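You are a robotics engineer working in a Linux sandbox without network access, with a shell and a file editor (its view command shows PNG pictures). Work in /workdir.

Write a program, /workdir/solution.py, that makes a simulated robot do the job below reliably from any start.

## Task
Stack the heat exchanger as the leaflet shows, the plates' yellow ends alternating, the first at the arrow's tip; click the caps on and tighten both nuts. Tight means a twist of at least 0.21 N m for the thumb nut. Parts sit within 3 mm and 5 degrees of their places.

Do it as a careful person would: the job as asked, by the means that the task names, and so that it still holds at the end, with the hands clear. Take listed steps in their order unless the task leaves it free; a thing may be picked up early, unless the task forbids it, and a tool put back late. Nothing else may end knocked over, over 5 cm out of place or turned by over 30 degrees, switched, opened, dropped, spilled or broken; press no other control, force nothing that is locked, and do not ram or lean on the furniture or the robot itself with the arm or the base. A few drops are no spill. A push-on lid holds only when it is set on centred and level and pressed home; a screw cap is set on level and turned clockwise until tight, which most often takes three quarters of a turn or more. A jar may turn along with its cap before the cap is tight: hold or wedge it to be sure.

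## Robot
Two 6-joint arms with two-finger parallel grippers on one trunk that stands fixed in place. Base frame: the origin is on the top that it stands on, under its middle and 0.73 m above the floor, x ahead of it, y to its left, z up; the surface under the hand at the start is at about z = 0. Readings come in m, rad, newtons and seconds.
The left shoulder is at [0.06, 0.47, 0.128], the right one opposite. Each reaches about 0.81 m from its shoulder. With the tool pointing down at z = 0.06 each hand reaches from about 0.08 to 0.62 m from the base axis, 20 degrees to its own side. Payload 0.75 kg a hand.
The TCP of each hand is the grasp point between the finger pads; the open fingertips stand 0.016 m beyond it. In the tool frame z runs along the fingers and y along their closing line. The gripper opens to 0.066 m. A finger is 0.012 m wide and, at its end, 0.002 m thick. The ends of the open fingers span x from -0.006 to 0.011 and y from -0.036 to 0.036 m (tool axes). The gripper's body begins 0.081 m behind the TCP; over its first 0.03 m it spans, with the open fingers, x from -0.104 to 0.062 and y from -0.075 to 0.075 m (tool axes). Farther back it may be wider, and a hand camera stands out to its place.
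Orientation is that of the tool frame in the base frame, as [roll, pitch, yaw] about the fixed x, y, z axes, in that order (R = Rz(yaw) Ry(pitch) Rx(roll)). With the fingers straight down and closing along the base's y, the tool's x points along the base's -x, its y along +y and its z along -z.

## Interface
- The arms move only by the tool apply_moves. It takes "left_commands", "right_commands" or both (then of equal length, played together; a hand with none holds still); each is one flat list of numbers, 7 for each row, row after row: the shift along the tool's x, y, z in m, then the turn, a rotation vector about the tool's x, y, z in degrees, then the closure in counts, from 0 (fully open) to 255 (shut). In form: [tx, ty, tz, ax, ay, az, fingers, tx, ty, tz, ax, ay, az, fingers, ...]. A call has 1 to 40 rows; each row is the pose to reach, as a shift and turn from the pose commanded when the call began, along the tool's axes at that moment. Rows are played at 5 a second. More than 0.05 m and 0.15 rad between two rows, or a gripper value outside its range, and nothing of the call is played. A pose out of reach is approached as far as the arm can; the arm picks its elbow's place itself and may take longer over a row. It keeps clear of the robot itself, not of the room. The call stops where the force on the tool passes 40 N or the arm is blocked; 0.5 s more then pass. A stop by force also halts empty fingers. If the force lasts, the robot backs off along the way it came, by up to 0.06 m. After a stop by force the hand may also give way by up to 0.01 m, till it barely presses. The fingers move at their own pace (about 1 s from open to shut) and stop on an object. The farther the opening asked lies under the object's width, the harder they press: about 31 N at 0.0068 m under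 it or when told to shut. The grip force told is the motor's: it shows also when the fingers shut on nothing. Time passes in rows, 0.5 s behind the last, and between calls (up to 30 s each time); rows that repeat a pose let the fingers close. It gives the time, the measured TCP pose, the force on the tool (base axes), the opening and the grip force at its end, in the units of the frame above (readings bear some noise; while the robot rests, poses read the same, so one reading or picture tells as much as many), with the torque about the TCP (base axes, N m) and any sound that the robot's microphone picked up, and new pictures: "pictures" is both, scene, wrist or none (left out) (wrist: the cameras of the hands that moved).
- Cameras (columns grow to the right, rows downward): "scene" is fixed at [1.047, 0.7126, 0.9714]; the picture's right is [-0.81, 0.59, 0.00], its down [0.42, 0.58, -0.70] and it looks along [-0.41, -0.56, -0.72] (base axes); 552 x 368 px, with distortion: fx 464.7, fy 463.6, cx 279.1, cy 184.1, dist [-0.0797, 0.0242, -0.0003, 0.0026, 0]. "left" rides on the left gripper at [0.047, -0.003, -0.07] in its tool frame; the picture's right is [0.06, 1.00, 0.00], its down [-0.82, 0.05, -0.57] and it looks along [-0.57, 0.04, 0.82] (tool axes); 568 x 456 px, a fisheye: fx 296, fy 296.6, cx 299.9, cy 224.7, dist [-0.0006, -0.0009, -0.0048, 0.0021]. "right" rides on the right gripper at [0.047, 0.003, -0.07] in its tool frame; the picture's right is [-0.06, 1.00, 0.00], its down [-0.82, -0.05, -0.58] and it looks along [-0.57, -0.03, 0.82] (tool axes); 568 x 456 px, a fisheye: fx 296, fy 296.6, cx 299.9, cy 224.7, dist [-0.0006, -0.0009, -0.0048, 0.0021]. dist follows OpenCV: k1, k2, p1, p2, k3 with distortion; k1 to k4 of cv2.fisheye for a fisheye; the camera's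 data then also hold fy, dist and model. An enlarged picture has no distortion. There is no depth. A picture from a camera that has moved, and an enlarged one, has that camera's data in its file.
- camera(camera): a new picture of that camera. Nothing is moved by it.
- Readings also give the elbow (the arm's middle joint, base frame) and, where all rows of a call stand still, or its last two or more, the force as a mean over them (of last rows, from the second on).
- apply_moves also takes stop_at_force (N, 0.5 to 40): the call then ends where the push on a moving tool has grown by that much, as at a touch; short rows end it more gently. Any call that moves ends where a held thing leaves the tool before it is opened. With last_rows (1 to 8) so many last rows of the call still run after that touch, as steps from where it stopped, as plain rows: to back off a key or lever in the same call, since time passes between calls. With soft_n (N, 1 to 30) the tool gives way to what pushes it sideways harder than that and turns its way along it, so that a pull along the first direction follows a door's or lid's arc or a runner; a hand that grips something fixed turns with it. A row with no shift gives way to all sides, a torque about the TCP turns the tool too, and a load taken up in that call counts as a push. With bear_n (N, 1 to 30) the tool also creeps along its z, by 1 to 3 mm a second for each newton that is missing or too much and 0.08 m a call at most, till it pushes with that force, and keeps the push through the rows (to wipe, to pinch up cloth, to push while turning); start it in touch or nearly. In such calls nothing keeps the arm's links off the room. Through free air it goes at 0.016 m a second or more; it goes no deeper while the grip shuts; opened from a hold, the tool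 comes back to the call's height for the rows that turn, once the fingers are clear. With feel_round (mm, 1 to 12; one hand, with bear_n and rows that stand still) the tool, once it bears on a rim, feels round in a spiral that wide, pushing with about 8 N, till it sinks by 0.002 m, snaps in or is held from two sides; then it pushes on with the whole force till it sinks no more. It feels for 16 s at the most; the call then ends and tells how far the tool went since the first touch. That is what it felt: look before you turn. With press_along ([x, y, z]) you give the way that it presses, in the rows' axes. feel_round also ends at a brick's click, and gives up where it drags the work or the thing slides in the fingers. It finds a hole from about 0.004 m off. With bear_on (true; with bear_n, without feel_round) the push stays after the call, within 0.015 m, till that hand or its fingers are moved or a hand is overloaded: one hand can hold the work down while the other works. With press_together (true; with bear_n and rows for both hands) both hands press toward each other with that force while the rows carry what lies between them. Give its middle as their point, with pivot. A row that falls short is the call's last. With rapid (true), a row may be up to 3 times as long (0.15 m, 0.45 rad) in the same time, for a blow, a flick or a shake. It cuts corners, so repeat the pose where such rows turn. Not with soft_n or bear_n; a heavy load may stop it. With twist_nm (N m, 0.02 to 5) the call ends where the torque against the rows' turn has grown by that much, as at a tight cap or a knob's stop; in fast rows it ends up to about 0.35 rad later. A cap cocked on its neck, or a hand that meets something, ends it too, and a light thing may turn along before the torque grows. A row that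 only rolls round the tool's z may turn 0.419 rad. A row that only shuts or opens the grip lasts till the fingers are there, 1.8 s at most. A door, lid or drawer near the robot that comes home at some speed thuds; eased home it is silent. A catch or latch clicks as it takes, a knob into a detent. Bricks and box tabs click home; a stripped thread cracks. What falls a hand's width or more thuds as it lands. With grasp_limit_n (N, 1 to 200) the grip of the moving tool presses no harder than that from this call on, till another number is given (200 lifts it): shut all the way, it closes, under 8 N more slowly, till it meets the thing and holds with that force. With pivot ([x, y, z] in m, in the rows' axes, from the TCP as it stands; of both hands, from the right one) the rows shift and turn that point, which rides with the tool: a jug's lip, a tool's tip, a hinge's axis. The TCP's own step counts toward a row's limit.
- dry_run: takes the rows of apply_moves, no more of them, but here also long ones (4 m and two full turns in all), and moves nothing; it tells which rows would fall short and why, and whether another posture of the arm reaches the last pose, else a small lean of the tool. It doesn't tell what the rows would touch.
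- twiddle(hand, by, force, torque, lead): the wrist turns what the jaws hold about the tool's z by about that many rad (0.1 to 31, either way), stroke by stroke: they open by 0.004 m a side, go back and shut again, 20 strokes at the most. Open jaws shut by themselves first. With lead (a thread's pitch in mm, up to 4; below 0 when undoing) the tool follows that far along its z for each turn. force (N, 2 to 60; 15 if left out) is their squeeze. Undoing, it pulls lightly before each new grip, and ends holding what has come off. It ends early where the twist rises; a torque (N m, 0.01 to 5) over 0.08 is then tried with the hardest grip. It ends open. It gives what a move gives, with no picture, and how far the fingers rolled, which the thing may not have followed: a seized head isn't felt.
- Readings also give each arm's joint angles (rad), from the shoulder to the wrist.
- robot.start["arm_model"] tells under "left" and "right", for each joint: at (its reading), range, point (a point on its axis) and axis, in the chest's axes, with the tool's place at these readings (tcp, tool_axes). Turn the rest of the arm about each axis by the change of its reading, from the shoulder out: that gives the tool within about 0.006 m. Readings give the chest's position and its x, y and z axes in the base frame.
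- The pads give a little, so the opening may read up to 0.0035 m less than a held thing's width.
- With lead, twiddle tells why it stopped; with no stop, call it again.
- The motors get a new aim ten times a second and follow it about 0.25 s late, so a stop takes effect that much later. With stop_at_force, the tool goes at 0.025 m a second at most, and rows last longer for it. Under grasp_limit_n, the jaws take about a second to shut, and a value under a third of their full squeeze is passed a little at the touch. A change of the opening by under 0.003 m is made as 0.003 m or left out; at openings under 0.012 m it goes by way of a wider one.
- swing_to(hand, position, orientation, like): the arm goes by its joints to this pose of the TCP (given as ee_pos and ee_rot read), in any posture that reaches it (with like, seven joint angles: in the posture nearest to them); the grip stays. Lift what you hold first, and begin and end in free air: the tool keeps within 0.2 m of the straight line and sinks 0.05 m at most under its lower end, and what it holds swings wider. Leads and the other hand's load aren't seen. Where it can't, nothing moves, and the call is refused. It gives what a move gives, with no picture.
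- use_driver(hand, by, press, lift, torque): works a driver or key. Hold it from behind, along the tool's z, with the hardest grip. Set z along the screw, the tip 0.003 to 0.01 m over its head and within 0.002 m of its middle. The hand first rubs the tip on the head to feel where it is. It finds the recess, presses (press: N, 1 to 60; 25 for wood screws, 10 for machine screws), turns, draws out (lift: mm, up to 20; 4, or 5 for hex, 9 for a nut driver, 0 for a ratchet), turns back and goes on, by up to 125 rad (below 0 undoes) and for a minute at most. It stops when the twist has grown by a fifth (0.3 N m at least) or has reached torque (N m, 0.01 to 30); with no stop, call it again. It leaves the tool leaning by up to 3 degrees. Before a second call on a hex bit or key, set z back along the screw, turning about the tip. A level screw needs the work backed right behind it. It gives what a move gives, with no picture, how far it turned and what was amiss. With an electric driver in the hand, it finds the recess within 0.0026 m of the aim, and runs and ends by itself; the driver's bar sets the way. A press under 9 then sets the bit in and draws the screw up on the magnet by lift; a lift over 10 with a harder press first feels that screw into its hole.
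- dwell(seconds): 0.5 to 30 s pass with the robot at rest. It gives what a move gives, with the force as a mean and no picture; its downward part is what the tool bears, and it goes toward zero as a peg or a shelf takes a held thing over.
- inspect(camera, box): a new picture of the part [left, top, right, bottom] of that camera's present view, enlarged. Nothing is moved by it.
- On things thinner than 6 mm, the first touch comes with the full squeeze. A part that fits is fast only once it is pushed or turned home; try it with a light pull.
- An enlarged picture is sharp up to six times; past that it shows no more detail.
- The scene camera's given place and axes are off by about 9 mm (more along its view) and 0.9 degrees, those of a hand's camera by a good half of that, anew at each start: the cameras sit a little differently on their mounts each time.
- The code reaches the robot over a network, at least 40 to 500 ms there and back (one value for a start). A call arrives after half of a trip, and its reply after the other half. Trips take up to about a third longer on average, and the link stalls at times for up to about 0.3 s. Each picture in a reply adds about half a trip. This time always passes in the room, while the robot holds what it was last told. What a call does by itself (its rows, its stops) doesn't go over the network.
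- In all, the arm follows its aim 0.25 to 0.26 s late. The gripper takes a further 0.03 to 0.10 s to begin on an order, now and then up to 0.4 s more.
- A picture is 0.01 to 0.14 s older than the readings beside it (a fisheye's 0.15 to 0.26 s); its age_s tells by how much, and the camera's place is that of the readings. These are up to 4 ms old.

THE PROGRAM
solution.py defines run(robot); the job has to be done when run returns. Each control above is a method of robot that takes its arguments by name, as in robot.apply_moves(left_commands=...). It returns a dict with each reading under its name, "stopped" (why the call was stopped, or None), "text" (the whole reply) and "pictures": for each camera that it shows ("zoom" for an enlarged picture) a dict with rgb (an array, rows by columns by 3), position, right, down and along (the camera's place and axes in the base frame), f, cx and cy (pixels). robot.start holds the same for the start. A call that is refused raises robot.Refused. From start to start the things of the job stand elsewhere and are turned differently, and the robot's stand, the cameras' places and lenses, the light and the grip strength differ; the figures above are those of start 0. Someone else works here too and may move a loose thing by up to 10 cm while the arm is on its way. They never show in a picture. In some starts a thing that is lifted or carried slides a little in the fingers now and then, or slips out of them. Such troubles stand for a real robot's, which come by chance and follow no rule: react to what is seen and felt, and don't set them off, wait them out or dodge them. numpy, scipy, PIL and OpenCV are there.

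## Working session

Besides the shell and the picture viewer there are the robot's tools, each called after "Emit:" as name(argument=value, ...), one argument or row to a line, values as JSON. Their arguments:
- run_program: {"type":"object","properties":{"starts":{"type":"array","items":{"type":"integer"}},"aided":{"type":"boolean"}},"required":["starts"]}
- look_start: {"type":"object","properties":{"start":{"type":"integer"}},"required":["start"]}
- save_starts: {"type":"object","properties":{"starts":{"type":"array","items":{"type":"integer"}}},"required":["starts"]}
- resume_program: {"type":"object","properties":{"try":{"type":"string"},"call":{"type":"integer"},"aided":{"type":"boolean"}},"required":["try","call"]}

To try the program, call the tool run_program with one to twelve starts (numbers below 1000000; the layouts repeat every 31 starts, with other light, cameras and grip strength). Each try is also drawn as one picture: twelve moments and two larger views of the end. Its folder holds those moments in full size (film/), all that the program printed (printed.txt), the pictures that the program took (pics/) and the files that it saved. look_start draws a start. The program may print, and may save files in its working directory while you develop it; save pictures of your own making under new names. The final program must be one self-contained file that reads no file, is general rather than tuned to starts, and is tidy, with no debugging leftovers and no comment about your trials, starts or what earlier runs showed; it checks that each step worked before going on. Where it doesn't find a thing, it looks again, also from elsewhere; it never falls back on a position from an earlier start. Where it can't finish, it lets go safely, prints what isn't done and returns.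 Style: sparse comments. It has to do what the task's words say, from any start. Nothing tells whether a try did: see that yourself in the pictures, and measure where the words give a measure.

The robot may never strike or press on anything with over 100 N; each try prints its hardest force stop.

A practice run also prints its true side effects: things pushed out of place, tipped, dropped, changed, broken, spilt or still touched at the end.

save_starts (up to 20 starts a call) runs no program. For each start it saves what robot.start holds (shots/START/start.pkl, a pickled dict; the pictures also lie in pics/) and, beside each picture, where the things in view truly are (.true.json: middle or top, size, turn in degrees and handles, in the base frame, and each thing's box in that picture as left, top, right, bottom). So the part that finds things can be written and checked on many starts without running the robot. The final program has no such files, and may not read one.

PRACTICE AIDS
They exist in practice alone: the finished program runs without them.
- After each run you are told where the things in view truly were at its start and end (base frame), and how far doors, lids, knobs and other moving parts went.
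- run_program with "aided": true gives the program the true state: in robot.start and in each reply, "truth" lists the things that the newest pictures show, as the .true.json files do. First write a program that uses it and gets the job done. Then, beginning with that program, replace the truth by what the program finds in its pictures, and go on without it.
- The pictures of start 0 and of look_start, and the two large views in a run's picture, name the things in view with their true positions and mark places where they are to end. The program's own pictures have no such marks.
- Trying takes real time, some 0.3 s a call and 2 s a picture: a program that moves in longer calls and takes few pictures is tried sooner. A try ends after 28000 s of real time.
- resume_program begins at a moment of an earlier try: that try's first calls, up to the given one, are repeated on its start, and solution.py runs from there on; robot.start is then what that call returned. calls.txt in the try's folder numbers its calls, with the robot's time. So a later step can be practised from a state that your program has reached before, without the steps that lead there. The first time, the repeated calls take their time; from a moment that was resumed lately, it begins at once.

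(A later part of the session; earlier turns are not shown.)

```bash
cd /workdir && cat src/p5_job.py
```

```text
# ---------------------------------------------------------------- the job

# Views over the left half of the work area: TCP, heading, lean and roll. The right hand mirrors them.
LOOKOUTS = (((0.42, 0.42, 0.17), 0, 15, 0), ((0.46, 0.42, 0.17), -90, 0, 0), ((0.46, 0.26, 0.17), -90, 0, 0),
            ((0.46, 0.12, 0.17), -90, -12, 0), ((0.43, 0.24, 0.16), -45, 0, 15), ((0.44, 0.28, 0.16), 0, 25, 0),
            ((0.43, 0.28, 0.16), 45, 0, -15), ((0.42, 0.04, 0.16), 90, 25, 0), ((0.52, 0.20, 0.16), 90, 30, 0),
            ((0.46, 0.30, 0.16), 150, -10, 0), ((0.45, 0.33, 0.16), 90, 10, 0))
PARKING = (0.38, 0.42, 0.2)
LOOSE_KINDS = (PLATE, COVER, CAP, SLEEVE, NUT)
LOOK_HEIGHT = 45 * MM
HOVER = 7 * MM
# Ways to pick a part up: the fingers' play round it, their greatest depth, and the extra cost.
ROOMY, CRAMPED = (12 * MM, 1.0, 0), (5 * MM, 5 * MM, 30)
TRIES = 7

STACK_HEIGHT = PLATES * PLATE.height + COVER.height
NUT_LOOSE = ROD_HEIGHT + 5 * MM  # a nut's top over the base where its thread begins to bite
NUT_TIGHT = STACK_HEIGHT + SLEEVE.height + NUT.height
THREAD_PITCH = 1.25 * MM
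STROKE, LONG_STEP, SHORT_STEP = 4.8, 1.6, 0.14
NUT_GAP = 50 * MM
TIGHT_TWIST = 0.21 + 0.06  # as the wrist reads it, with its own friction

# The leaflet's order: each part and its seat in the base's frame.
SEATS = ([(PLATE, level((0, 0, (layer + 1) * PLATE.height), layer * np.pi)) for layer in range(PLATES)]
         + [(COVER, shift(z=STACK_HEIGHT))]
         + [(CAP, level(port + (STACK_HEIGHT + CAP.height) * Z)) for port in PORTS]
         + [(SLEEVE, level(hole + (STACK_HEIGHT + SLEEVE.height) * Z)) for hole in HOLES]
         + [(NUT, level(hole + NUT_LOOSE * Z)) for hole in HOLES])


class Part:
    def __init__(self, kind, pose, seen=1, grip=None):
        self.kind, self.pose, self.seen, self.grip = kind, pose, seen, grip
        self.fast = False  # clicked on or screwed tight

    @property
    def cloud(self):
        return carry(self.pose, self.kind.cloud)

    def is_at(self, pose):
        return apart(self.pose, pose) < 15 * MM and (self.kind.round or abs(np.sin(yaw_of(self.pose) - yaw_of(pose))) < 0.2)

    def covers(self, other):
        """Whether it lies on top of the other, a flat part."""
        if other is self or other.kind.round:
            return False
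        local = carry(inverse(other.pose), self.cloud)
        over = (np.abs(local[:, :2]) < (other.kind.length / 2, other.kind.width / 2)).all(1)
        return over.any() and local[over, 2].mean() > -other.kind.height / 2


class Grip:
    """A way to carry a part from source to seat; hold is the tool's pose in the part's frame."""

    def __init__(self, cost, arm, part, opening, hold, source, seat):
        self.cost, self.arm, self.part, self.opening = cost, arm, part, opening
        self.hold, self.source, self.seat = hold, source, seat


def hold(depth, lean, offset):
    """The tool in a part's frame, with the fingertips' lowest corner at that depth."""
    tips = hand_pose((0, 0, TIP_HALF * np.sin(abs(lean)) - depth), 0)
    return tips @ shift(x=-offset) @ turn(1, lean) @ shift(-TIP_X, 0, -TIP_Z)


def bite(held):
    """How far the fingertips reach under a held part's top."""
    return -carry(inverse(held), FINGERTIPS * (1, 0, 1))[:, 2].min()


def grasps(arm, kind):
    return abs(arm.gap - kind.width + 1.5 * MM) < 3.5 * MM


def close_to(a, b, distance, angle):
    step = difference(a, b)
    return np.linalg.norm(step[:3]) < distance and np.linalg.norm(step[3:]) < angle


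class Job:
    def __init__(self, robot):
        self.robot = robot
        self.arms = [Arm(robot, "left"), Arm(robot, "right")]
        self.arm = self.arms[0]  # the one whose turn it is
        self.mat = 0.01
        self.base, self.surveyed = None, False
        self.loose, self.fitted = [], []
        self.felt = []  # points where the fingertips were held up
        self.grip = None  # of the part that was taken and isn't fitted yet
        self.held = None  # its pose in the tool's frame, while it is in the fingers

    # ---- knowing the table

    def seat(self, ahead=0):
        return self.base.pose @ SEATS[len(self.fitted) + ahead][1]

    def needed(self, kind):
        return sum(other is kind for other, _ in SEATS[len(self.fitted):])

    def supply(self, kind):
        """The loose parts of a kind; where too many were seen, those on top of others and the surest."""
        parts = [part for part in self.loose if part.kind is kind]
        return sorted(parts, key=lambda part: (-len(self.beneath(part)), -part.seen))[:self.needed(kind)]

    def beneath(self, part):
        return [other for other in self.loose if part.covers(other)]

    def missing(self):
        return [kind for kind in LOOSE_KINDS if len(self.supply(kind)) < self.needed(kind)]

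    def obstacles(self, without=()):
        clouds = [part.cloud for part in self.loose + self.fitted if part not in without] + self.felt
        if self.base:
            x, y, _ = self.base.pose[:3, 3]
            leaflet = [(x - 0.13 - z / 2, y + side, z) for z in np.arange(0, 0.28, 0.02) for side in np.arange(-0.26, 0.2, 0.02)]
            clouds += [self.base.cloud, leaflet]
        return np.vstack(clouds or [[(0, 0, 0)]])

    def park(self, arm):
        goal = hand_pose(np.multiply(PARKING, (1, arm.sign, 1)), 0)
        if np.linalg.norm(arm.tool[:3, 3] - goal[:3, 3]) > 0.06:
            arm.travel(goal, self.obstacles(), margin=30 * MM)

    def take_turn(self, arm):
        """Gets the other arm out of the way."""
        self.park(self.arms[self.arms.index(arm) - 1])
        self.arm = arm

    def tour(self, arm):
        self.take_turn(arm)
        arm.set_gap(OPEN_GAP)
        for position, heading, lean, roll in LOOKOUTS:
            goal = hand_pose(np.multiply(position, (1, arm.sign, 1)), arm.sign * heading * DEG, lean * DEG, arm.sign * roll * DEG)
            arm.travel(arm.within_reach(goal), self.obstacles())
            yield arm.look()

    def survey(self):
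        """Calibrates the arms and finds the base and the parts."""
        for arm in self.arms:
            arm.regain_command()
        pictures = [picture for arm in self.arms for picture in self.tour(arm)]
        views = [(picture, kind, inverse(picture.pose) @ sighting.pose) for picture in pictures
                 for kind in (BASE, PLATE, COVER) for sighting in picture.detect(kind, self.mat)]
        self.mat = calibrate(self.arms, views)
        for picture in pictures:
            picture.tool = picture.arm.true_tool(picture.angles)
            picture.pose = picture.tool @ picture.arm.mount()
        bases = [picture.pose @ local for picture, kind, local in views if kind is BASE]
        if len(bases) < 2:
            raise Trouble("the base wasn't found")
        self.base = Part(BASE, consensus(bases))
        self.base.pose[2, 3] = self.mat + BASE.rest
        self.take_stock(pictures)
        for arm in self.arms[::-1]:
            self.overlook(arm)
            spread = np.r_[3 * MM, 3 * MM, 0.7 * MM, 0.15 * DEG, 0.15 * DEG, 0.3 * DEG]
            sighting = arm.look().fit(base_outline, self.base.pose, spread, 2.5 * MM)
            print(f"   base {np.round(difference(self.base.pose, sighting.pose) * 1e3, 1)} s{sighting.score:.2f} v{sighting.share:.2f}")  # DBG
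            if sighting.score < BASE.least_score:
                raise Trouble("the base isn't where it was surveyed")
            arm.aim_off = sighting.pose @ inverse(self.base.pose)
        self.surveyed = True

    def overlook(self, arm):
        """Brings the camera over the base, leaning toward the hand's own side."""
        self.take_turn(arm)
        x, y, z = self.base.pose[:3, 3]
        goal = hand_pose((x, y + arm.sign * 10 * MM, z + ROD_HEIGHT + 22 * MM + TIP_Z), arm.sign * 90 * DEG, 24 * DEG)
        arm.travel(arm.within_reach(goal), self.obstacles(), margin=10 * MM)

    def take_stock(self, pictures):
        self.loose = []
        for kind in LOOSE_KINDS:
            poses = [sighting.pose for picture in pictures for sighting in self.loose_in(picture, kind)]
            for group in groups(poses, 10 * MM):
                print(f"   stock {kind.name} {show(consensus([poses[i] for i in group]))} x{len(group)}")  # DBG2
                if len(self.supply(kind)) < self.needed(kind):
                    self.loose.append(Part(kind, consensus([poses[i] for i in group]), len(group)))
            print(f"   stock {kind.name} {[len(group) for group in groups(poses, 10 * MM)]}")  # DBG

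    def loose_in(self, picture, kind):
        return [sighting for sighting in picture.detect(kind, self.mat)
                if BASE.solid.distance(carry(inverse(self.base.pose), sighting.pose[:3, 3]) * (1, 1, 0) - 5 * MM * Z) > 0
                and -3 * MM < sighting.pose[2, 3] - self.mat - kind.height < 25 * MM]

    def refresh(self, picture, target=None):
        """Brings the list of loose parts up to date with a picture."""
        for part in list(self.loose):
            if part is target or picture.shows(part.cloud).mean() > 0.7 and apart(part.pose, picture.pose) < 0.17:
                sighting = picture.locate(part.kind, part.pose)
                if sighting:
                    print(f"   refresh {part.kind.name} {show(part.pose)} -> {show(sighting.pose)} s{sighting.score:.2f} v{sighting.share:.2f}")  # DBG2
                    part.pose, part.seen = sighting.pose, part.seen + 1
                elif part is target:
                    self.loose.remove(part)
        for kind in LOOSE_KINDS:
            for sighting in self.loose_in(picture, kind) if self.needed(kind) else []:
                if not any(part.kind is kind and part.is_at(sighting.pose) for part in self.loose):
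                    print(f"   new {kind.name} {show(sighting.pose)} s{sighting.score:.2f}")  # DBG
                    self.loose.append(Part(kind, sighting.pose))

    def search(self):
        """Looks round with both hands for the parts that aren't accounted for."""
        for arm in sorted(self.arms, key=lambda arm: arm is not self.arm):
            for picture in self.tour(arm):
                self.refresh(picture)
                if not self.missing():
                    return

    def close_look(self, kind, pose):
        """A picture of a part, enlarged if it is small, that allows for the rods and what is fitted."""
        arm = self.arm
        picture = arm.look(pose[:3, 3] - kind.height / 3 * Z, 28 * MM) if kind.round else arm.look()
        picture.screens = [(rod, arm.aim_off @ self.base.pose) for rod in RODS if kind.round]
        picture.screens += [(part.kind.solid, arm.aim_off @ part.pose) for part in self.fitted
                            if part.kind.round and apart(part.pose, pose) > 10 * MM]
        return picture

    def sits(self, kind, seat):
        """The part's pose if the hand's camera shows it lying in its seat, else None."""
        seat = self.arm.aim_off @ seat
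        sighting = self.close_look(kind, seat).locate(kind, seat)
        print(f"   placed {sighting and np.round(difference(seat, sighting.pose) * 1e3, 1)} {sighting and round(sighting.score, 2)}")  # DBG
        return sighting.pose if sighting and close_to(seat, sighting.pose, 3.5 * MM, 3 * DEG) else None

    # ---- planning

    def strain(self, arm, tool, lift, gap, obstacles):
        """How awkward it is to come down to the pose from that high; infinite if it can't be done."""
        if not (arm.reaches(tool, FAR_REACH) and arm.reaches(raised(tool, lift), FAR_REACH)):
            return np.inf
        room = hand_clearance(tool, gap, obstacles)
        if room < 1 * MM:
            return np.inf
        stretch = max(arm.stretch(tool), arm.stretch(raised(tool, lift)))
        return max(stretch - 0.58, 0) / MM + 3 * max(7 - room / MM, 0) + 2 * abs(arm.solve(tool)[5]) ** 2

    def ledges(self, kind, seat):
        """The poses in which a part can catch on its way down: at the posts' tips, and where the rods thicken."""
        tips = raised(seat, NOZZLE_HEIGHT if kind is CAP else self.base.pose[2, 3] + ROD_HEIGHT + kind.height - seat[2, 3])
        return [tips] if kind.round else [tips, raised(tips, -THREAD_LENGTH)]

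    def grips(self, parts, seat):
        """The best grip for each part that can be brought down on the seat."""
        kind, best = parts[0].kind, {}
        spins = [turn(2, angle * DEG) for angle in range(0, 360, 15 if kind.round else 180)]
        offsets = [0] if kind.round else [0, 10 * MM, 20 * MM]
        around = {part: self.obstacles(without=[part] + self.beneath(part)) for part in parts}
        depths = {part: max(kind.height, 0 if self.beneath(part) else part.pose[2, 3] - self.mat - 0.5 * MM) for part in parts}
        release = raised(seat, max(kind.depth - kind.height, 0) + 1.5 * MM)
        lift = self.ledges(kind, seat)[0][2, 3] + HOVER + 3 * MM * kind.round - release[2, 3]
        for arm, lean, offset in itertools.product(self.arms, np.arange(0, 44, 4) * DEG, offsets):
            tool = hold(kind.depth, lean, offset)
            placing = np.array([self.strain(arm, release @ spin @ tool, lift, kind.width + 4 * MM, around[parts[0]]) for spin in spins])
            if np.isinf(placing).all():
                continue
            for part, (play, depth, extra) in itertools.product(parts, (ROOMY, CRAMPED)):
                tool, opening = hold(min(kind.depth, depths[part], depth), lean, offset), kind.width + play
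                picking = np.array([self.strain(arm, part.pose @ spin @ tool, 25 * MM, opening, around[part]) for spin in spins])
                i, j = (np.argmin(picking + placing),) * 2 if kind is PLATE else (picking.argmin(), placing.argmin())
                cost = picking[i] + placing[j] + 0.7 * lean / DEG + 0.6 * abs(offset) / MM + extra
                if cost < (best[part].cost if part in best else np.inf):
                    best[part] = (Grip(cost, arm, part, opening, spins[i] @ tool, part.pose, seat) if kind is PLATE else
                                  Grip(cost, arm, part, opening, tool, part.pose @ spins[i], seat @ spins[j]))
        return best

    def choose(self, kind):
        """The grip for the next seat that leaves the easiest work for the later ones; near parts go first."""
        parts = [part for part in self.supply(kind) if not any(other.covers(part) for other in self.loose)]
        parts = [part for part in parts if apart(part.pose, self.seat()) < 25 * MM] or parts
        if not parts:
            raise Trouble(f"no {kind.name} is found lying free")
        options = [self.grips(parts, self.seat(ahead)) for ahead in range(len(parts))]
        costs = [[option[part].cost - 30 * ahead * apart(part.pose, self.base.pose) if part in option else 1e3 * (1 + (ahead == 0))
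                  for part in parts] for ahead, option in enumerate(options)]
        grip = options[0].get(parts[linear_sum_assignment(costs)[1][0]])
        if not grip:
            raise Trouble(f"no {kind.name} can be brought to its seat")
        return grip
< truncated lines 282-309 >
...ouble(f"the fingers meet something beside the {kind.name}")
        self.loose.remove(part)
        arm.set_gap(0)
        print(f"   gripped gap {arm.gap * 1e3:.1f} force {arm.force} off {np.round(difference(goal, arm.tool) * 1e3, 1)}")  # DBG
        if not grasps(arm, kind):
            raise Trouble(f"the fingers missed the {kind.name}")
        held[1, 3] = 0
        self.grip, self.held = grip, held
        arm.move(raised(goal, 15 * MM), speed=0.05)

    def check_hand(self):
        """Sees how the part lies in the fingers."""
        arm, kind = self.arm, self.grip.part.kind
        if not grasps(arm, kind):
            raise Trouble(f"the {kind.name} has slipped out")
        picture = self.close_look(kind, arm.tool @ self.held)
        pitch = 0.4 * DEG if kind.round else 8 * DEG
        slides = [picture.tool @ self.held @ shift(z=-drop * MM) for drop in (0, 5, 10)]
        sighting = picture.best_fit(kind, slides, np.r_[6 * MM, MM, 6 * MM, 0.25 * pitch, pitch, 2 * DEG])
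        if not sighting:
            tipped = [slide @ turn(1, angle * DEG) for slide in slides for angle in (-12, 12, -24, 24)]
            sighting = picture.best_fit(kind, tipped, np.r_[6 * MM, MM, 6 * MM, 2 * DEG, 8 * DEG, 2 * DEG])
        if not sighting:
            raise Trouble(f"the {kind.name} isn't seen in the fingers")
        held = inverse(picture.tool) @ sighting.pose
        print(f"   in hand {np.round(difference(self.held, held) * 1e3, 1)} s{sighting.score:.2f} v{sighting.share:.2f} bite {bite(held) * 1e3:.1f} gap {arm.gap * 1e3:.1f} force {arm.force}")  # DBG
        self.held = held

    def bring(self, pose):
        load = carry(self.held, self.grip.part.kind.cloud)
        self.arm.travel(self.arm.within_reach(pose @ inverse(self.held)), self.obstacles(), load)

    def enter(self, ledge):
        """Eases the part's holes over a ledge of its posts; after a miss it tries round about."""
        arm, kind = self.arm, self.grip.part.kind
        for aside in [0] + [1.2 * MM * np.exp(1j * angle * DEG) for angle in (0, 120, 240, 60, 180, 300)]:
            touching = shift(np.real(aside), np.imag(aside)) @ ledge
            above = raised(touching, HOVER)
            arm.move(above @ inverse(self.held))
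            arm.settle(above @ inverse(self.held), 0.7 * MM, carry(self.held, kind.holes))
            print(f"   hover {np.round((carry(arm.tool @ self.held, kind.holes) - carry(touching, kind.holes)) * 1e3, 1).tolist()}")  # DBG
            arm.move(raised(touching, -8 * MM) @ inverse(self.held), speed=0.02, learn=False)
            self.check_hand()
            sunk = carry(touching, kind.holes) - carry(arm.tool @ self.held, kind.holes)
            print(f"   entered {np.round(-sunk * 1e3, 1).tolist()}")  # DBG
            if sunk[:, 2].min() > 2.5 * MM and np.abs(sunk[:, :2]).max() < 3 * MM:
                return
            arm.move(raised(touching, HOVER + 6 * MM) @ inverse(self.held))
            self.check_hand()
        raise Trouble(f"the {kind.name} doesn't go on")

    def lower(self, seat):
        """Slides the part down its posts as far as the fingers can go."""
        arm, kind = self.arm, self.grip.part.kind
        for attempt in range(8):
            height = (arm.tool @ self.held)[2, 3] - seat[2, 3]
            lowest = max(bite(self.held) - kind.height, 0) + 1.5 * MM
            if height < lowest + (3 + attempt) * MM:
                return
            arm.move(raised(seat, max(lowest, height - 40 * MM)) @ inverse(self.held), speed=0.04, learn=False)
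            self.check_hand()
        raise Trouble(f"the {kind.name} sticks on its way down")

    def let_go(self, kind):
        self.arm.set_gap(min(kind.width + 8 * MM, OPEN_GAP) if kind.round else OPEN_GAP)
        self.held = None
        self.arm.move(raised(self.arm.tool, 35 * MM))

    def cap_seat(self, seat):
        """The held cap's seat, corrected for the cover's play on the rods."""
        cover = self.fitted[PLATES].pose
        picture = self.close_look(COVER, cover)
        picture.screens.append((CAP.solid, picture.tool @ self.held))
        spread = np.r_[MM, MM, 0.7 * MM, 0.15 * DEG, 0.15 * DEG, 0.5 * DEG]
        sighting = picture.fit(cover_outline, self.arm.aim_off @ cover, spread, 2.5 * MM)
        print(f"   cover {np.round(difference(self.arm.aim_off @ cover, sighting.pose) * 1e3, 1)} s{sighting.score:.2f} v{sighting.share:.2f}")  # DBG
        return (sighting.pose @ inverse(cover) if sighting.score > 0.5 else self.arm.aim_off) @ seat

    def fit_next(self):
        """Fetches the next part and puts it in its seat."""
        kind = SEATS[len(self.fitted)][0]
        if not self.supply(kind):
            self.search()
        grip = self.choose(kind)
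        self.pick(grip)
        self.arm.snapped = False
        seat = self.arm.aim_off @ grip.seat
        self.bring(raised(self.ledges(kind, seat)[0], HOVER + 6 * MM))
        self.check_hand()
        if kind is CAP:
            seat = self.cap_seat(grip.seat)
        for ledge in self.ledges(kind, seat):
            self.enter(ledge)
        if kind not in (CAP, NUT):
            self.lower(seat)
        self.let_go(kind)
        if self.sits(kind, grip.seat) is None:
            raise Trouble(f"the {kind.name} isn't in its seat")
        self.fitted.append(Part(kind, self.seat(), grip=grip))
        self.grip = None

    def click(self, cap):
        """Pushes a cap home with the tips of the shut fingers."""
        arm, grip = cap.grip.arm, cap.grip
        corners = carry(grip.hold, FINGERTIPS * (1, 0, 1))
        push = shift(*-corners[corners[:, 2] < corners[:, 2].min() + 0.1 * MM].mean(0)) @ grip.hold
        above = raised(arm.aim_off @ grip.seat @ push, 20 * MM)
        self.take_turn(arm)
        arm.set_gap(CAP.width + 8 * MM)
        if not close_to(arm.tool, above, 20 * MM, 5 * DEG):
            arm.travel(arm.within_reach(above), self.obstacles())
        pose = self.sits(CAP, grip.seat)
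        if pose is None:
            self.grip = self.fitted.pop().grip
            raise Trouble("the cap has left its nozzle")
        goal = pose @ push
        arm.set_gap(0)
        arm.move(raised(goal, 4 * MM), speed=0.04)
        arm.settle(raised(goal, 4 * MM), MM)
        arm.move(goal, speed=0.02, learn=False)
        for force in range(4, 60, 4):
            if arm.snapped or arm.force[2] > 34:
                break
            arm.press(goal, force)
            print(f"   press {force} {arm.force} {np.round((arm.tool[:3, 3] - goal[:3, 3]) * 1e3, 1)}")  # DBG
        arm.relax()
        arm.move(raised(arm.tool, 30 * MM))
        if not arm.snapped:
            raise Trouble("the cap doesn't click")
        cap.fast = True

    # ---- the nuts

    def nut_hold(self, arm, pose, lift=0.0):
        """The hand round a nut, turned back for a stroke. It leans only where the arm would be at full stretch."""
        place = shift(*pose[:2, 3], (arm.aim_off @ self.base.pose)[2, 3] + NUT_TIGHT + lift)
        upright = hold(12 * MM, 0, -TIP_X)
        axis = np.cross(arm.wrist(place @ upright), Z)
        lean = max(arm.stretch(place @ upright) + 3 * MM - EASY_REACH, 0) / HAND_LENGTH
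        goal = place @ nudge(np.r_[0, 0, 0, lean * axis / np.linalg.norm(axis)]) @ upright
        return goal @ turn(2, -STROKE / 2 - arm.angles_for(goal)[5])

    def find_nut(self, nut):
        """The nut's pose on its rod, and how high it stands over the sleeve."""
        loose, travel = self.arm.aim_off @ nut.pose, NUT_LOOSE - NUT_TIGHT
        picture = self.close_look(NUT, loose)
        picture.screens = []
        starts = [raised(loose, -share * travel) for share in (0, 1, 0.5)]
        sighting = picture.best_fit(NUT, starts, np.r_[4 * MM, 4 * MM, 6 * MM, np.full(3, DEG)])
        print(f"   nut {sighting and show(sighting.pose)} {sighting and round(sighting.score, 2)} play {sighting and round((sighting.pose[2, 3] - loose[2, 3] + travel) * 1e3, 1)} stretch {self.arm.stretch(self.arm.tool):.4f} {debug_nut(picture, loose)}")  # DBG
        if not sighting:
            raise Trouble("the nut isn't seen on its rod")
        return sighting.pose, sighting.pose[2, 3] - loose[2, 3] + travel

    def tighten(self, nut):
        """Screws a nut down stroke by stroke, until it stands against a full twist."""
        arm = min(self.arms, key=lambda arm: np.linalg.norm(nut.pose[:3, 3] - arm.shoulder))
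        self.take_turn(arm)
        arm.set_gap(NUT_GAP)
        arm.travel(self.nut_hold(arm, arm.aim_off @ nut.pose, 28 * MM), self.obstacles(), margin=8 * MM)
        pose, play = self.find_nut(nut)
        arm.move(self.nut_hold(arm, pose), speed=0.03)
        twists = []
        for count in range(20):
            arm.settle(self.nut_hold(arm, pose), 0.8 * MM, rise=1.5 * MM)
            arm.set_gap(0)
            arm.relax()
            stalled, pose[:2, 3] = self.stroke(twists, 2 * np.pi * (play - MM) / THREAD_PITCH - count * STROKE)
            arm.relax()
            arm.set_gap(NUT_GAP)
            arm.roll(-STROKE / 2 - arm.solve(arm.command)[5], 0.41)
            if stalled:
                break
        arm.move(self.nut_hold(arm, pose, 28 * MM), speed=0.05)
        if self.find_nut(nut)[1] > 3.5 * MM or not stalled or max(twists[-5:]) < TIGHT_TWIST:
            raise Trouble("the nut isn't tight")
        nut.fast = True

    def stroke(self, twists, free):
        """Turns the gripped nut: in long steps for the angle that it is sure to run free, then in short ones.

        Tells whether the nut stalled, and the middle that the hand went round.
        """
        arm, turned, track, walks = self.arm, 0, [self.arm.tool], []
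        while turned < STROKE - 0.05:
            if not grasps(arm, NUT):
                raise Trouble("the nut isn't between the fingers")
            easy = turned + LONG_STEP < free and max(twists[-2:], default=0) < 0.4 * TIGHT_TWIST
            step = min(STROKE - turned, LONG_STEP if easy else SHORT_STEP)
            arm.roll(step, 0.3)
            turned += step
            twists.append(arm.twist)
            walks.append(max(apart(track[-1], arm.tool) - 2.5 * MM * step, 0))  # the pads roll aside on a nut that stands
            print(f"   turn {step:.2f} twist {arm.twist:.2f} walk {apart(track[-1], arm.tool) * 1e3:.1f} gap {arm.gap * 1e3:.1f} z {(arm.tool[2, 3] - self.base.pose[2, 3]) * 1e3:.1f} force {np.round(arm.force)}")  # DBG
            track.append(arm.tool)
            tight = np.array(twists) > TIGHT_TWIST
            if arm.twist > 1.4 * TIGHT_TWIST or tight.sum() > 25 or sum(walks[-3:]) > (1.2 if tight[-5:].any() else 3) * MM:
                return True, track[0][:2, 3]
        return False, (np.max(track, axis=0) + np.min(track, axis=0))[:2, 3] / 2

    # ---- after trouble

    def on_posts(self):
        """Whether the part in the hand is threaded on already. Pulling it off could lift the base."""
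        pose, tips = self.arm.tool @ self.held, self.ledges(self.grip.part.kind, self.seat())[0]
        return apart(pose, tips) < 10 * MM and pose[2, 3] < tips[2, 3] - 2 * MM

    def put_back(self):
        """Returns the part in the hand to where it was taken."""
        arm, grip, kind = self.arm, self.grip, self.grip.part.kind
        arm.move(raised(arm.tool, 10 * MM), speed=0.03)
        arm.regain_command()
        self.bring(raised(grip.source, 15 * MM))
        with contextlib.suppress(Trouble):
            self.check_hand()
        arm.move(grip.source @ inverse(self.held), speed=0.02, learn=False)
        self.loose.append(Part(kind, grip.source, grip.part.seen))
        self.grip = None
        self.let_go(kind)

    def clear_hands(self):
        arm = self.arm
        if self.held is not None and arm.gap > 3 * MM and not self.on_posts():
            self.put_back()
        if arm.closure == 255 and arm.gap > 3 * MM:
            arm.relax()
            arm.set_gap(arm.gap + 10 * MM)
        self.held = None
        arm.move(arm.within_reach(raised(arm.tool, np.clip(0.18 - arm.tool[2, 3], 0, 50 * MM))))
        for arm in self.arms:
            if not arm.in_step:
                arm.regain_command()

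    def recover(self):
        """Empties the hands and finds out how things lie now."""
        self.clear_hands()
        if not self.surveyed or len(self.fitted) == len(SEATS):
            return
        self.arm.set_gap(OPEN_GAP)
        self.refresh(self.arm.look())
        debug_state(self, "cleared")  # DBG
        if self.grip and self.missing():
            self.look_on_posts(self.grip.part.kind)
        self.grip = None
        if self.missing():
            self.search()

    def look_on_posts(self, kind):
        """Sees whether a part that left the fingers has fallen into its seat or rests on a ledge."""
        self.overlook(self.arm)
        if self.sits(kind, self.seat()) is not None:
            self.fitted.append(Part(kind, self.seat(), grip=self.grip))
            return
        picture = self.arm.look()
        for ledge in self.ledges(kind, self.arm.aim_off @ self.seat()):
            for sighting in picture.detect(kind, ledge[2, 3] - kind.rest):
                print(f"   perch {show(ledge)} {show(sighting.pose)} s{sighting.score:.2f}")  # DBG
                if apart(sighting.pose, ledge) < 0.45 * kind.width and abs(sighting.pose[2, 3] - ledge[2, 3]) < 10 * MM:
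                    self.loose.append(Part(kind, sighting.pose))
                    return

    # ---- the whole

    def next_step(self):
        """What is to be done next, and a way to do it."""
        if not self.surveyed:
            return "finding the parts", self.survey
        for cap in self.fitted:
            if cap.kind is CAP and not cap.fast:
                return "clicking a cap on", lambda: self.click(cap)
        if len(self.fitted) < len(SEATS):
            return f"fitting part {len(self.fitted) + 1} of {len(SEATS)}, a {SEATS[len(self.fitted)][0].name}", self.fit_next
        for nut in self.fitted[-2:]:
            if not nut.fast:
                return "tightening the nuts", lambda: self.tighten(nut)
        return None, None

    def work(self):
        failures = 0
        while self.next_step()[0]:
            try:
                if failures:
                    self.recover()
                self.next_step()[1]()
                failures = 0
                debug_state(self, "done")  # DBG
            except Trouble as trouble:
                failures += 1
                debug_trouble(self, trouble)  # DBG
                if failures > TRIES:
                    print(f"Not done: {self.next_step()[0]}, and all after it, as {trouble}.")
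                    return

    def withdraw(self):
        for _ in range(3):
            with contextlib.suppress(Trouble):
                self.clear_hands()
                for arm in self.arms:
                    self.park(arm)
                return


def run(robot):
    job = Job(robot)
    try:
        job.work()
    finally:
        job.withdraw()
```

```bash
cd /workdir && sed -n 278,315p src/p5_job.py && cat dev/load.py dev/off2.py dev/build.py dev/dbg.py
```

```text
        grip = options[0].get(parts[linear_sum_assignment(costs)[1][0]])
        if not grip:
            raise Trouble(f"no {kind.name} can be brought to its seat")
        return grip

    # ---- handling

    def pick(self, grip):
        """Takes the part and lifts it a little."""
        arm, part, kind = grip.arm, grip.part, grip.part.kind
        print(f"{kind.name} {len(self.fitted)}: {arm.side} cost {grip.cost:.0f} {show(grip.source)} lean {180 - tilt_of(grip.hold) / DEG:.0f} open {grip.opening * 1e3:.0f} t={arm.reply['time_s']}")  # DBG
        self.take_turn(arm)
        arm.set_gap(grip.opening)
        part.pose = grip.source
        arm.travel(arm.within_reach(raised(part.pose @ grip.hold, LOOK_HEIGHT)), self.obstacles())
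        self.refresh(arm.look(), part)
        if part not in self.loose or not close_to(part.pose, grip.source, 8 * MM, 10 * DEG):
            raise Trouble(f"the {kind.name} is no longer where it was")
        arm.move(raised(part.pose @ grip.hold, kind.depth + 4 * MM))
        sighting = self.close_look(kind, part.pose).locate(kind, part.pose)
        if not sighting or not close_to(sighting.pose, part.pose, 4 * MM, 5 * DEG):
            self.loose.remove(part)
            raise Trouble(f"the {kind.name} is no longer where it was")
        print(f"   before grip {show(part.pose)} -> {show(sighting.pose)} s{sighting.score:.2f} v{sighting.share:.2f}")  # DBG
        grip.source = part.pose = sighting.pose
        goal = part.pose @ grip.hold
        arm.move(goal, speed=0.04)
        arm.settle(goal, 1.2 * MM, rise=1.2 * MM)
        held = inverse(arm.tool) @ part.pose
        if bite(held) < MM:
            self.felt.append(carry(arm.tool, FINGERTIPS * (1, arm.gap / OPEN_GAP, 1)))
            raise Trouble(f"the fingers meet something beside the {kind.name}")
        self.loose.remove(part)
        arm.set_gap(0)
        print(f"   gripped gap {arm.gap * 1e3:.1f} force {arm.force} off {np.round(difference(goal, arm.tool) * 1e3, 1)}")  # DBG
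        if not grasps(arm, kind):
            raise Trouble(f"the fingers missed the {kind.name}")
        held[1, 3] = 0
import sys,pickle,time,glob
import numpy as np
_src=''.join(open(f).read() for f in sorted(glob.glob('/workdir/src/p*.py')))
exec('\n'.join(l for l in _src.split('\n') if '# DBG2' not in l))
np.set_printoptions(precision=2,suppress=True,linewidth=220)
def fake_arm(e):
    a=Arm.__new__(Arm);a.side=e['side'];a.sign=1 if a.side=='left' else -1;a.shoulder=e['shoulder'];a.given_mount=e['given'];a.calibration=np.zeros(len(CALIBRATION_SPREAD));return a
def load_pictures(path, calibrated=False):
    L=pickle.load(open(path,'rb'));arms={};P=[]
    for e in L:
        a=arms.setdefault(e['side'],None) or fake_arm(e);arms[e['side']]=a
        if calibrated: a.calibration=e['calibration']
        p=Picture(e['data'],a.true_tool(e['read']),a.mount(),e['gap']);p.arm,p.angles=a,e['read'];p.e=e;P.append(p)
    return arms,P
def repose(p):
    p.tool=p.arm.true_tool(p.angles);p.pose=p.tool@p.arm.mount()
def show(p):
    return '[%s y%.1f t%.1f]'%(' '.join('%.1f'%v for v in p[:3,3]*1e3),yaw_of(p)/DEG,tilt_of(p)/DEG)
def overlay(p,items,scale=2,dots=True):
    im=cv2.resize(p.rgb,None,fx=scale,fy=scale,interpolation=cv2.INTER_CUBIC)
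    for shape,pose in items:
        o=shape(carry(inverse(pose),p.pose[:3,3]),PLAIN if p.fisheye else ENLARGED);w=carry(pose,o[:,:3]);seen=p.shows(w,fingers=shape is not finger_outline)
        for q,s in zip(p.pixels(w),seen):
            if np.isfinite(q).all() and np.abs(q).max()<5000: cv2.circle(im,(int(round((q[0]+.5)*scale-.5)),int(round((q[1]+.5)*scale-.5))),1 if scale>2 else 0,(0,255,0) if s else (255,0,255),-1)
    return im
def save(im,name='/tmp/m.png'): cv2.imwrite(name,im[...,::-1])
def debug_reply(a): pass
def debug_picture(p): pass
def old_job(path):
    d=pickle.load(open(path,'rb'));job=Job.__new__(Job);job.robot=None;job.arms=[];K={k.name:k for k in (BASE,)+LOOSE_KINDS}
    for v in d['arms']:
        a=Arm.__new__(Arm);a.__dict__.update(v);job.arms.append(a)
    job.__dict__.update(d['rest']);mk=lambda t:Part(K[t[0]],t[1])
    job.base=mk(d['base']);job.loose=[mk(t) for t in d['loose']];job.fitted=[mk(t) for t in d['fitted']]
    return job

def offline_job(path):
    K={k.name:k for k in (BASE,)+LOOSE_KINDS}
    class U(pickle.Unpickler):
        def persistent_load(s,k): return None if k[0]=='robot' else K[k[1]] if k[0]=='kind' else globals()[k[1]]
    return U(open(path,'rb')).load()
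def debug_nut(a,b): return ''
import sys
sys.path.insert(0,'dev')
from load import *
for f in sys.argv[1:]:
    j=offline_job('runs/'+f);kind=SEATS[len(j.fitted)][0];print(f,len(j.fitted))
    for p,g in j.grips(j.supply(kind),j.seat()).items(): print('  ',show(p.pose),g.arm.side,round(g.cost),round(g.opening*1e3),round(180-tilt_of(g.hold)/DEG))
    try: g=j.choose(kind);print('  ->',show(g.part.pose))
    except Trouble as t: print(t)
import sys,glob,re
mode=sys.argv[1]; extra=sys.argv[2:]
src=''.join(open(f).read() for f in sorted(glob.glob('/workdir/src/p*.py')))
lines=src.split('\n')
if mode=='final': lines=[l for l in lines if '# DBG' not in l]
elif mode=='dbg': lines=[l for l in lines if '# DBG2' not in l]
src='\n'.join(lines).rstrip()+'\n'
if mode!='final': src+='\n'+open('/workdir/dev/dbg.py').read()
for f in extra: src+='\n'+open('/workdir/dev/'+f).read()
open('/workdir/solution.py','w').write(src)
compile(src,'solution.py','exec'); print(len(src.split('\n')),'lines')
import pickle as _pk, os as _os, time as _time
np.set_printoptions(precision=2, suppress=True, linewidth=220)
_LOG = []
_TRUTH = []
def _things():
    if not _TRUTH: return []
    t = _TRUTH[0]
    return t if isinstance(t, list) else t.get('things', t)
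def debug_nut(picture, pose):
    try:
        x = min([x for x in _things() if 'nut' in str(x.get('name', x))], key=lambda x: abs(x['centre'][1] - pose[1, 3]))
        return 'true %s yaw %s' % (x['centre'], [v for k, v in x.items() if 'turn' in k or 'yaw' in k])
    except Exception: return ''
def debug_picture(p):
    _LOG.append(dict(data=p.data, tool=p.tool, pose=p.pose, gap=p.gap, side=p.arm.side, angles=p.angles, given=p.arm.given_mount, shoulder=p.arm.shoulder, calibration=p.arm.calibration.copy(), read=p.arm.angles.copy(), t=p.arm.reply.get('time_s')))
    p.index = len(_LOG) - 1
def debug_save():
    _pk.dump(_LOG, open('log.pkl', 'wb'))
def show(p):
    return '[%s y%.1f t%.1f]'%(' '.join('%.1f'%v for v in p[:3,3]*1e3),yaw_of(p)/DEG,tilt_of(p)/DEG)
_KINDS = {k.name: k for k in (BASE,) + LOOSE_KINDS}
class _Counter:
    def __init__(s, robot): s._r, s.n = robot, 0; s.start, s.Refused = robot.start, robot.Refused
    def __getattr__(s, name):
        f = getattr(s._r, name)
        def g(**k):
            s.n += 1
            r = f(**k)
            if r.get('truth'): _TRUTH[:] = [r['truth']]
            return r
        return g
import builtins as _b
_OUT = open('out.txt', 'w')
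def print(*a, **k):
    _b.print(*a, **k, file=_OUT); _OUT.flush()
def debug_reply(arm):
    extra = [l for l in arm.reply['text'].split('\n') if l and not l.startswith(('left_', 'right_', 'time_s', 'chest', 'left joints', 'right joints'))]
    if extra: print('   reply:', ' / '.join(extra)[:600])
def debug_state(job, tag):
    save_state(job, f'{job.robot.n}_{tag}')
def debug_trouble(job, trouble):
    line = f'TROUBLE call {job.robot.n} t={job.arm.reply["time_s"]:.0f} pic {len(_LOG)} step {len(job.fitted)} {job.arm.side} at {show(job.arm.tool)}: {str(trouble)[:110]}'
    print(line); _b.print(line[:190])
    job.robot.camera(camera='scene')
def save_state(job, tag):
    import copy, io
    class P(_pk.Pickler):
        def persistent_id(s, o):
            if o is job.robot: return ('robot',)
            if isinstance(o, Kind): return ('kind', o.name)
            if isinstance(o, type) and o.__name__ in ('Job', 'Arm', 'Part', 'Grip'): return ('class', o.__name__)
        def reducer_override(s, o):
            if type(o).__name__ in ('Job', 'Arm', 'Part', 'Grip'): return (object.__new__, (type(o),), o.__dict__)
            return NotImplemented
    with open(f'state_{tag}.pkl', 'wb') as f: P(f).dump(job)
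    print(f'## state {tag} t={max(a.reply["time_s"] for a in job.arms)}')
def load_state(robot, path):
    class U(_pk.Unpickler):
        def persistent_load(s, k):
            return robot if k[0] == 'robot' else _KINDS[k[1]] if k[0] == 'kind' else globals()[k[1]]
    return U(open(path, 'rb')).load()
def debug_run(job):
    import traceback
    t0 = _time.time()
    try:
        try: job.work()
        finally: job.withdraw()
    except Exception: print(traceback.format_exc()); _b.print(traceback.format_exc()[-400:])
    _b.print(f'fitted {len(job.fitted)} tight {[int(p.fast) for p in job.fitted[10:]]} t={job.arm.reply["time_s"]:.0f} real {_time.time() - t0:.0f} cpu {_time.process_time():.0f}')
    debug_save()
def run(robot):
    debug_run(Job(_Counter(robot)))
```

```bash
cd /workdir && grep -n -i -E "trouble|new |drop|Not done|DROP" runs/041_start141/out.txt | head -100
```

```text
38:DROP plate 0 row 2 at [423.5 183.3 100.4 y179.6 t171.9]: [0.414, 0.19, 0.023] tilt 0
39:TROUBLE call 66 t=176 pic 26 step 0 left at [423.5 183.3 100.4 y179.6 t171.9]: let fall
40:## state 66_trouble t=175.7
42:   new plate [417.4 182.7 23.6 y179.5 t0.2] s0.83
70:DROP plate 1 row 29 at [394.9 -79.9 142.2 y-148.6 t166.8]: [0.349, -0.098, 0.024] tilt 9
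71:TROUBLE call 109 t=265 pic 37 step 1 right at [394.9 -79.9 142.2 y-148.6 t166.8]: let fall
72:## state 109_trouble t=265.2
73:   new plate [348.1 -105.6 24.3 y-133.9 t9.1] s0.80
122:DROP plate 3 row 27 at [418.5 -106.7 139.8 y-143.2 t166.1]: [0.426, -0.123, 0.024] tilt 5
123:TROUBLE call 174 t=385 pic 55 step 3 right at [418.5 -106.7 139.8 y-143.2 t166.1]: let fall
124:## state 174_trouble t=385.0
125:   new plate [424.8 -130.9 24.5 y-125.0 t5.9] s0.72
159:DROP plate 4 row 9 at [451.7 180.6 138.4 y-131.0 t171.9]: [0.444, 0.238, 0.026] tilt 6
160:TROUBLE call 222 t=468 pic 65 step 4 left at [451.7 180.6 138.4 y-131.0 t171.9]: let fall
161:## state 222_trouble t=468.1
163:   new plate [448.3 229.5 26.5 y-146.6 t5.5] s0.78
215:DROP plate 6 row 18 at [424.3 -10.8 141.4 y93.8 t160.4]: [0.517, -0.058, 0.014] tilt 0
216:TROUBLE call 288 t=577 pic 82 step 6 right at [424.3 -10.8 141.4 y93.8 t160.4]: let fall
217:## state 288_trouble t=577.3
239:   new sleeve [447.4 -319.6 36.6 y0.0 t0.2] s0.73
241:   new sleeve [386.6 448.1 36.6 y0.0 t0.2] s0.76
257:TROUBLE call 342 t=715 pic 107 step 6 left at [450.2 330.0 163.4 y-90.1 t170.0]: no plate is found lying free
258:## state 342_trouble t=715.1
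299:TROUBLE call 392 t=849 pic 130 step 6 right at [450.0 -329.7 162.2 y89.9 t169.7]: no plate is found lying free
300:## state 392_trouble t=849.3
322:   new plate [516.1 -66.6 13.7 y-94.2 t0.6] s0.73
343:TROUBLE call 438 t=939 pic 147 step 7 right at [414.5 12.6 100.0 y88.7 t160.2]: no plate is found lying free
344:## state 438_trouble t=939.4
346:TROUBLE call 441 t=943 pic 148 step 7 right at [414.5 12.7 152.7 y88.9 t159.9]: no plate is found lying free
347:## state 441_trouble t=942.7
349:TROUBLE call 444 t=947 pic 149 step 7 right at [412.0 9.4 180.9 y89.1 t159.6]: no plate is found lying free
350:## state 444_trouble t=947.3
352:TROUBLE call 447 t=952 pic 150 step 7 right at [412.4 9.8 182.4 y89.1 t159.6]: no plate is found lying free
353:## state 447_trouble t=951.5
355:TROUBLE call 450 t=956 pic 151 step 7 right at [411.8 9.7 187.1 y89.3 t159.3]: no plate is found lying free
356:## state 450_trouble t=955.8
358:TROUBLE call 453 t=960 pic 152 step 7 right at [411.9 9.7 190.4 y89.3 t159.2]: no plate is found lying free
359:## state 453_trouble t=960.0
361:TROUBLE call 456 t=964 pic 153 step 7 right at [411.7 9.4 183.9 y89.0 t159.6]: no plate is found lying free
362:## state 456_trouble t=964.4
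364:TROUBLE call 459 t=969 pic 154 step 7 right at [411.5 9.1 184.6 y89.0 t159.6]: no plate is found lying free
365:## state 459_trouble t=968.6
366:Not done: fitting part 8 of 18, a plate, and all after it, as no plate is found lying free.
```

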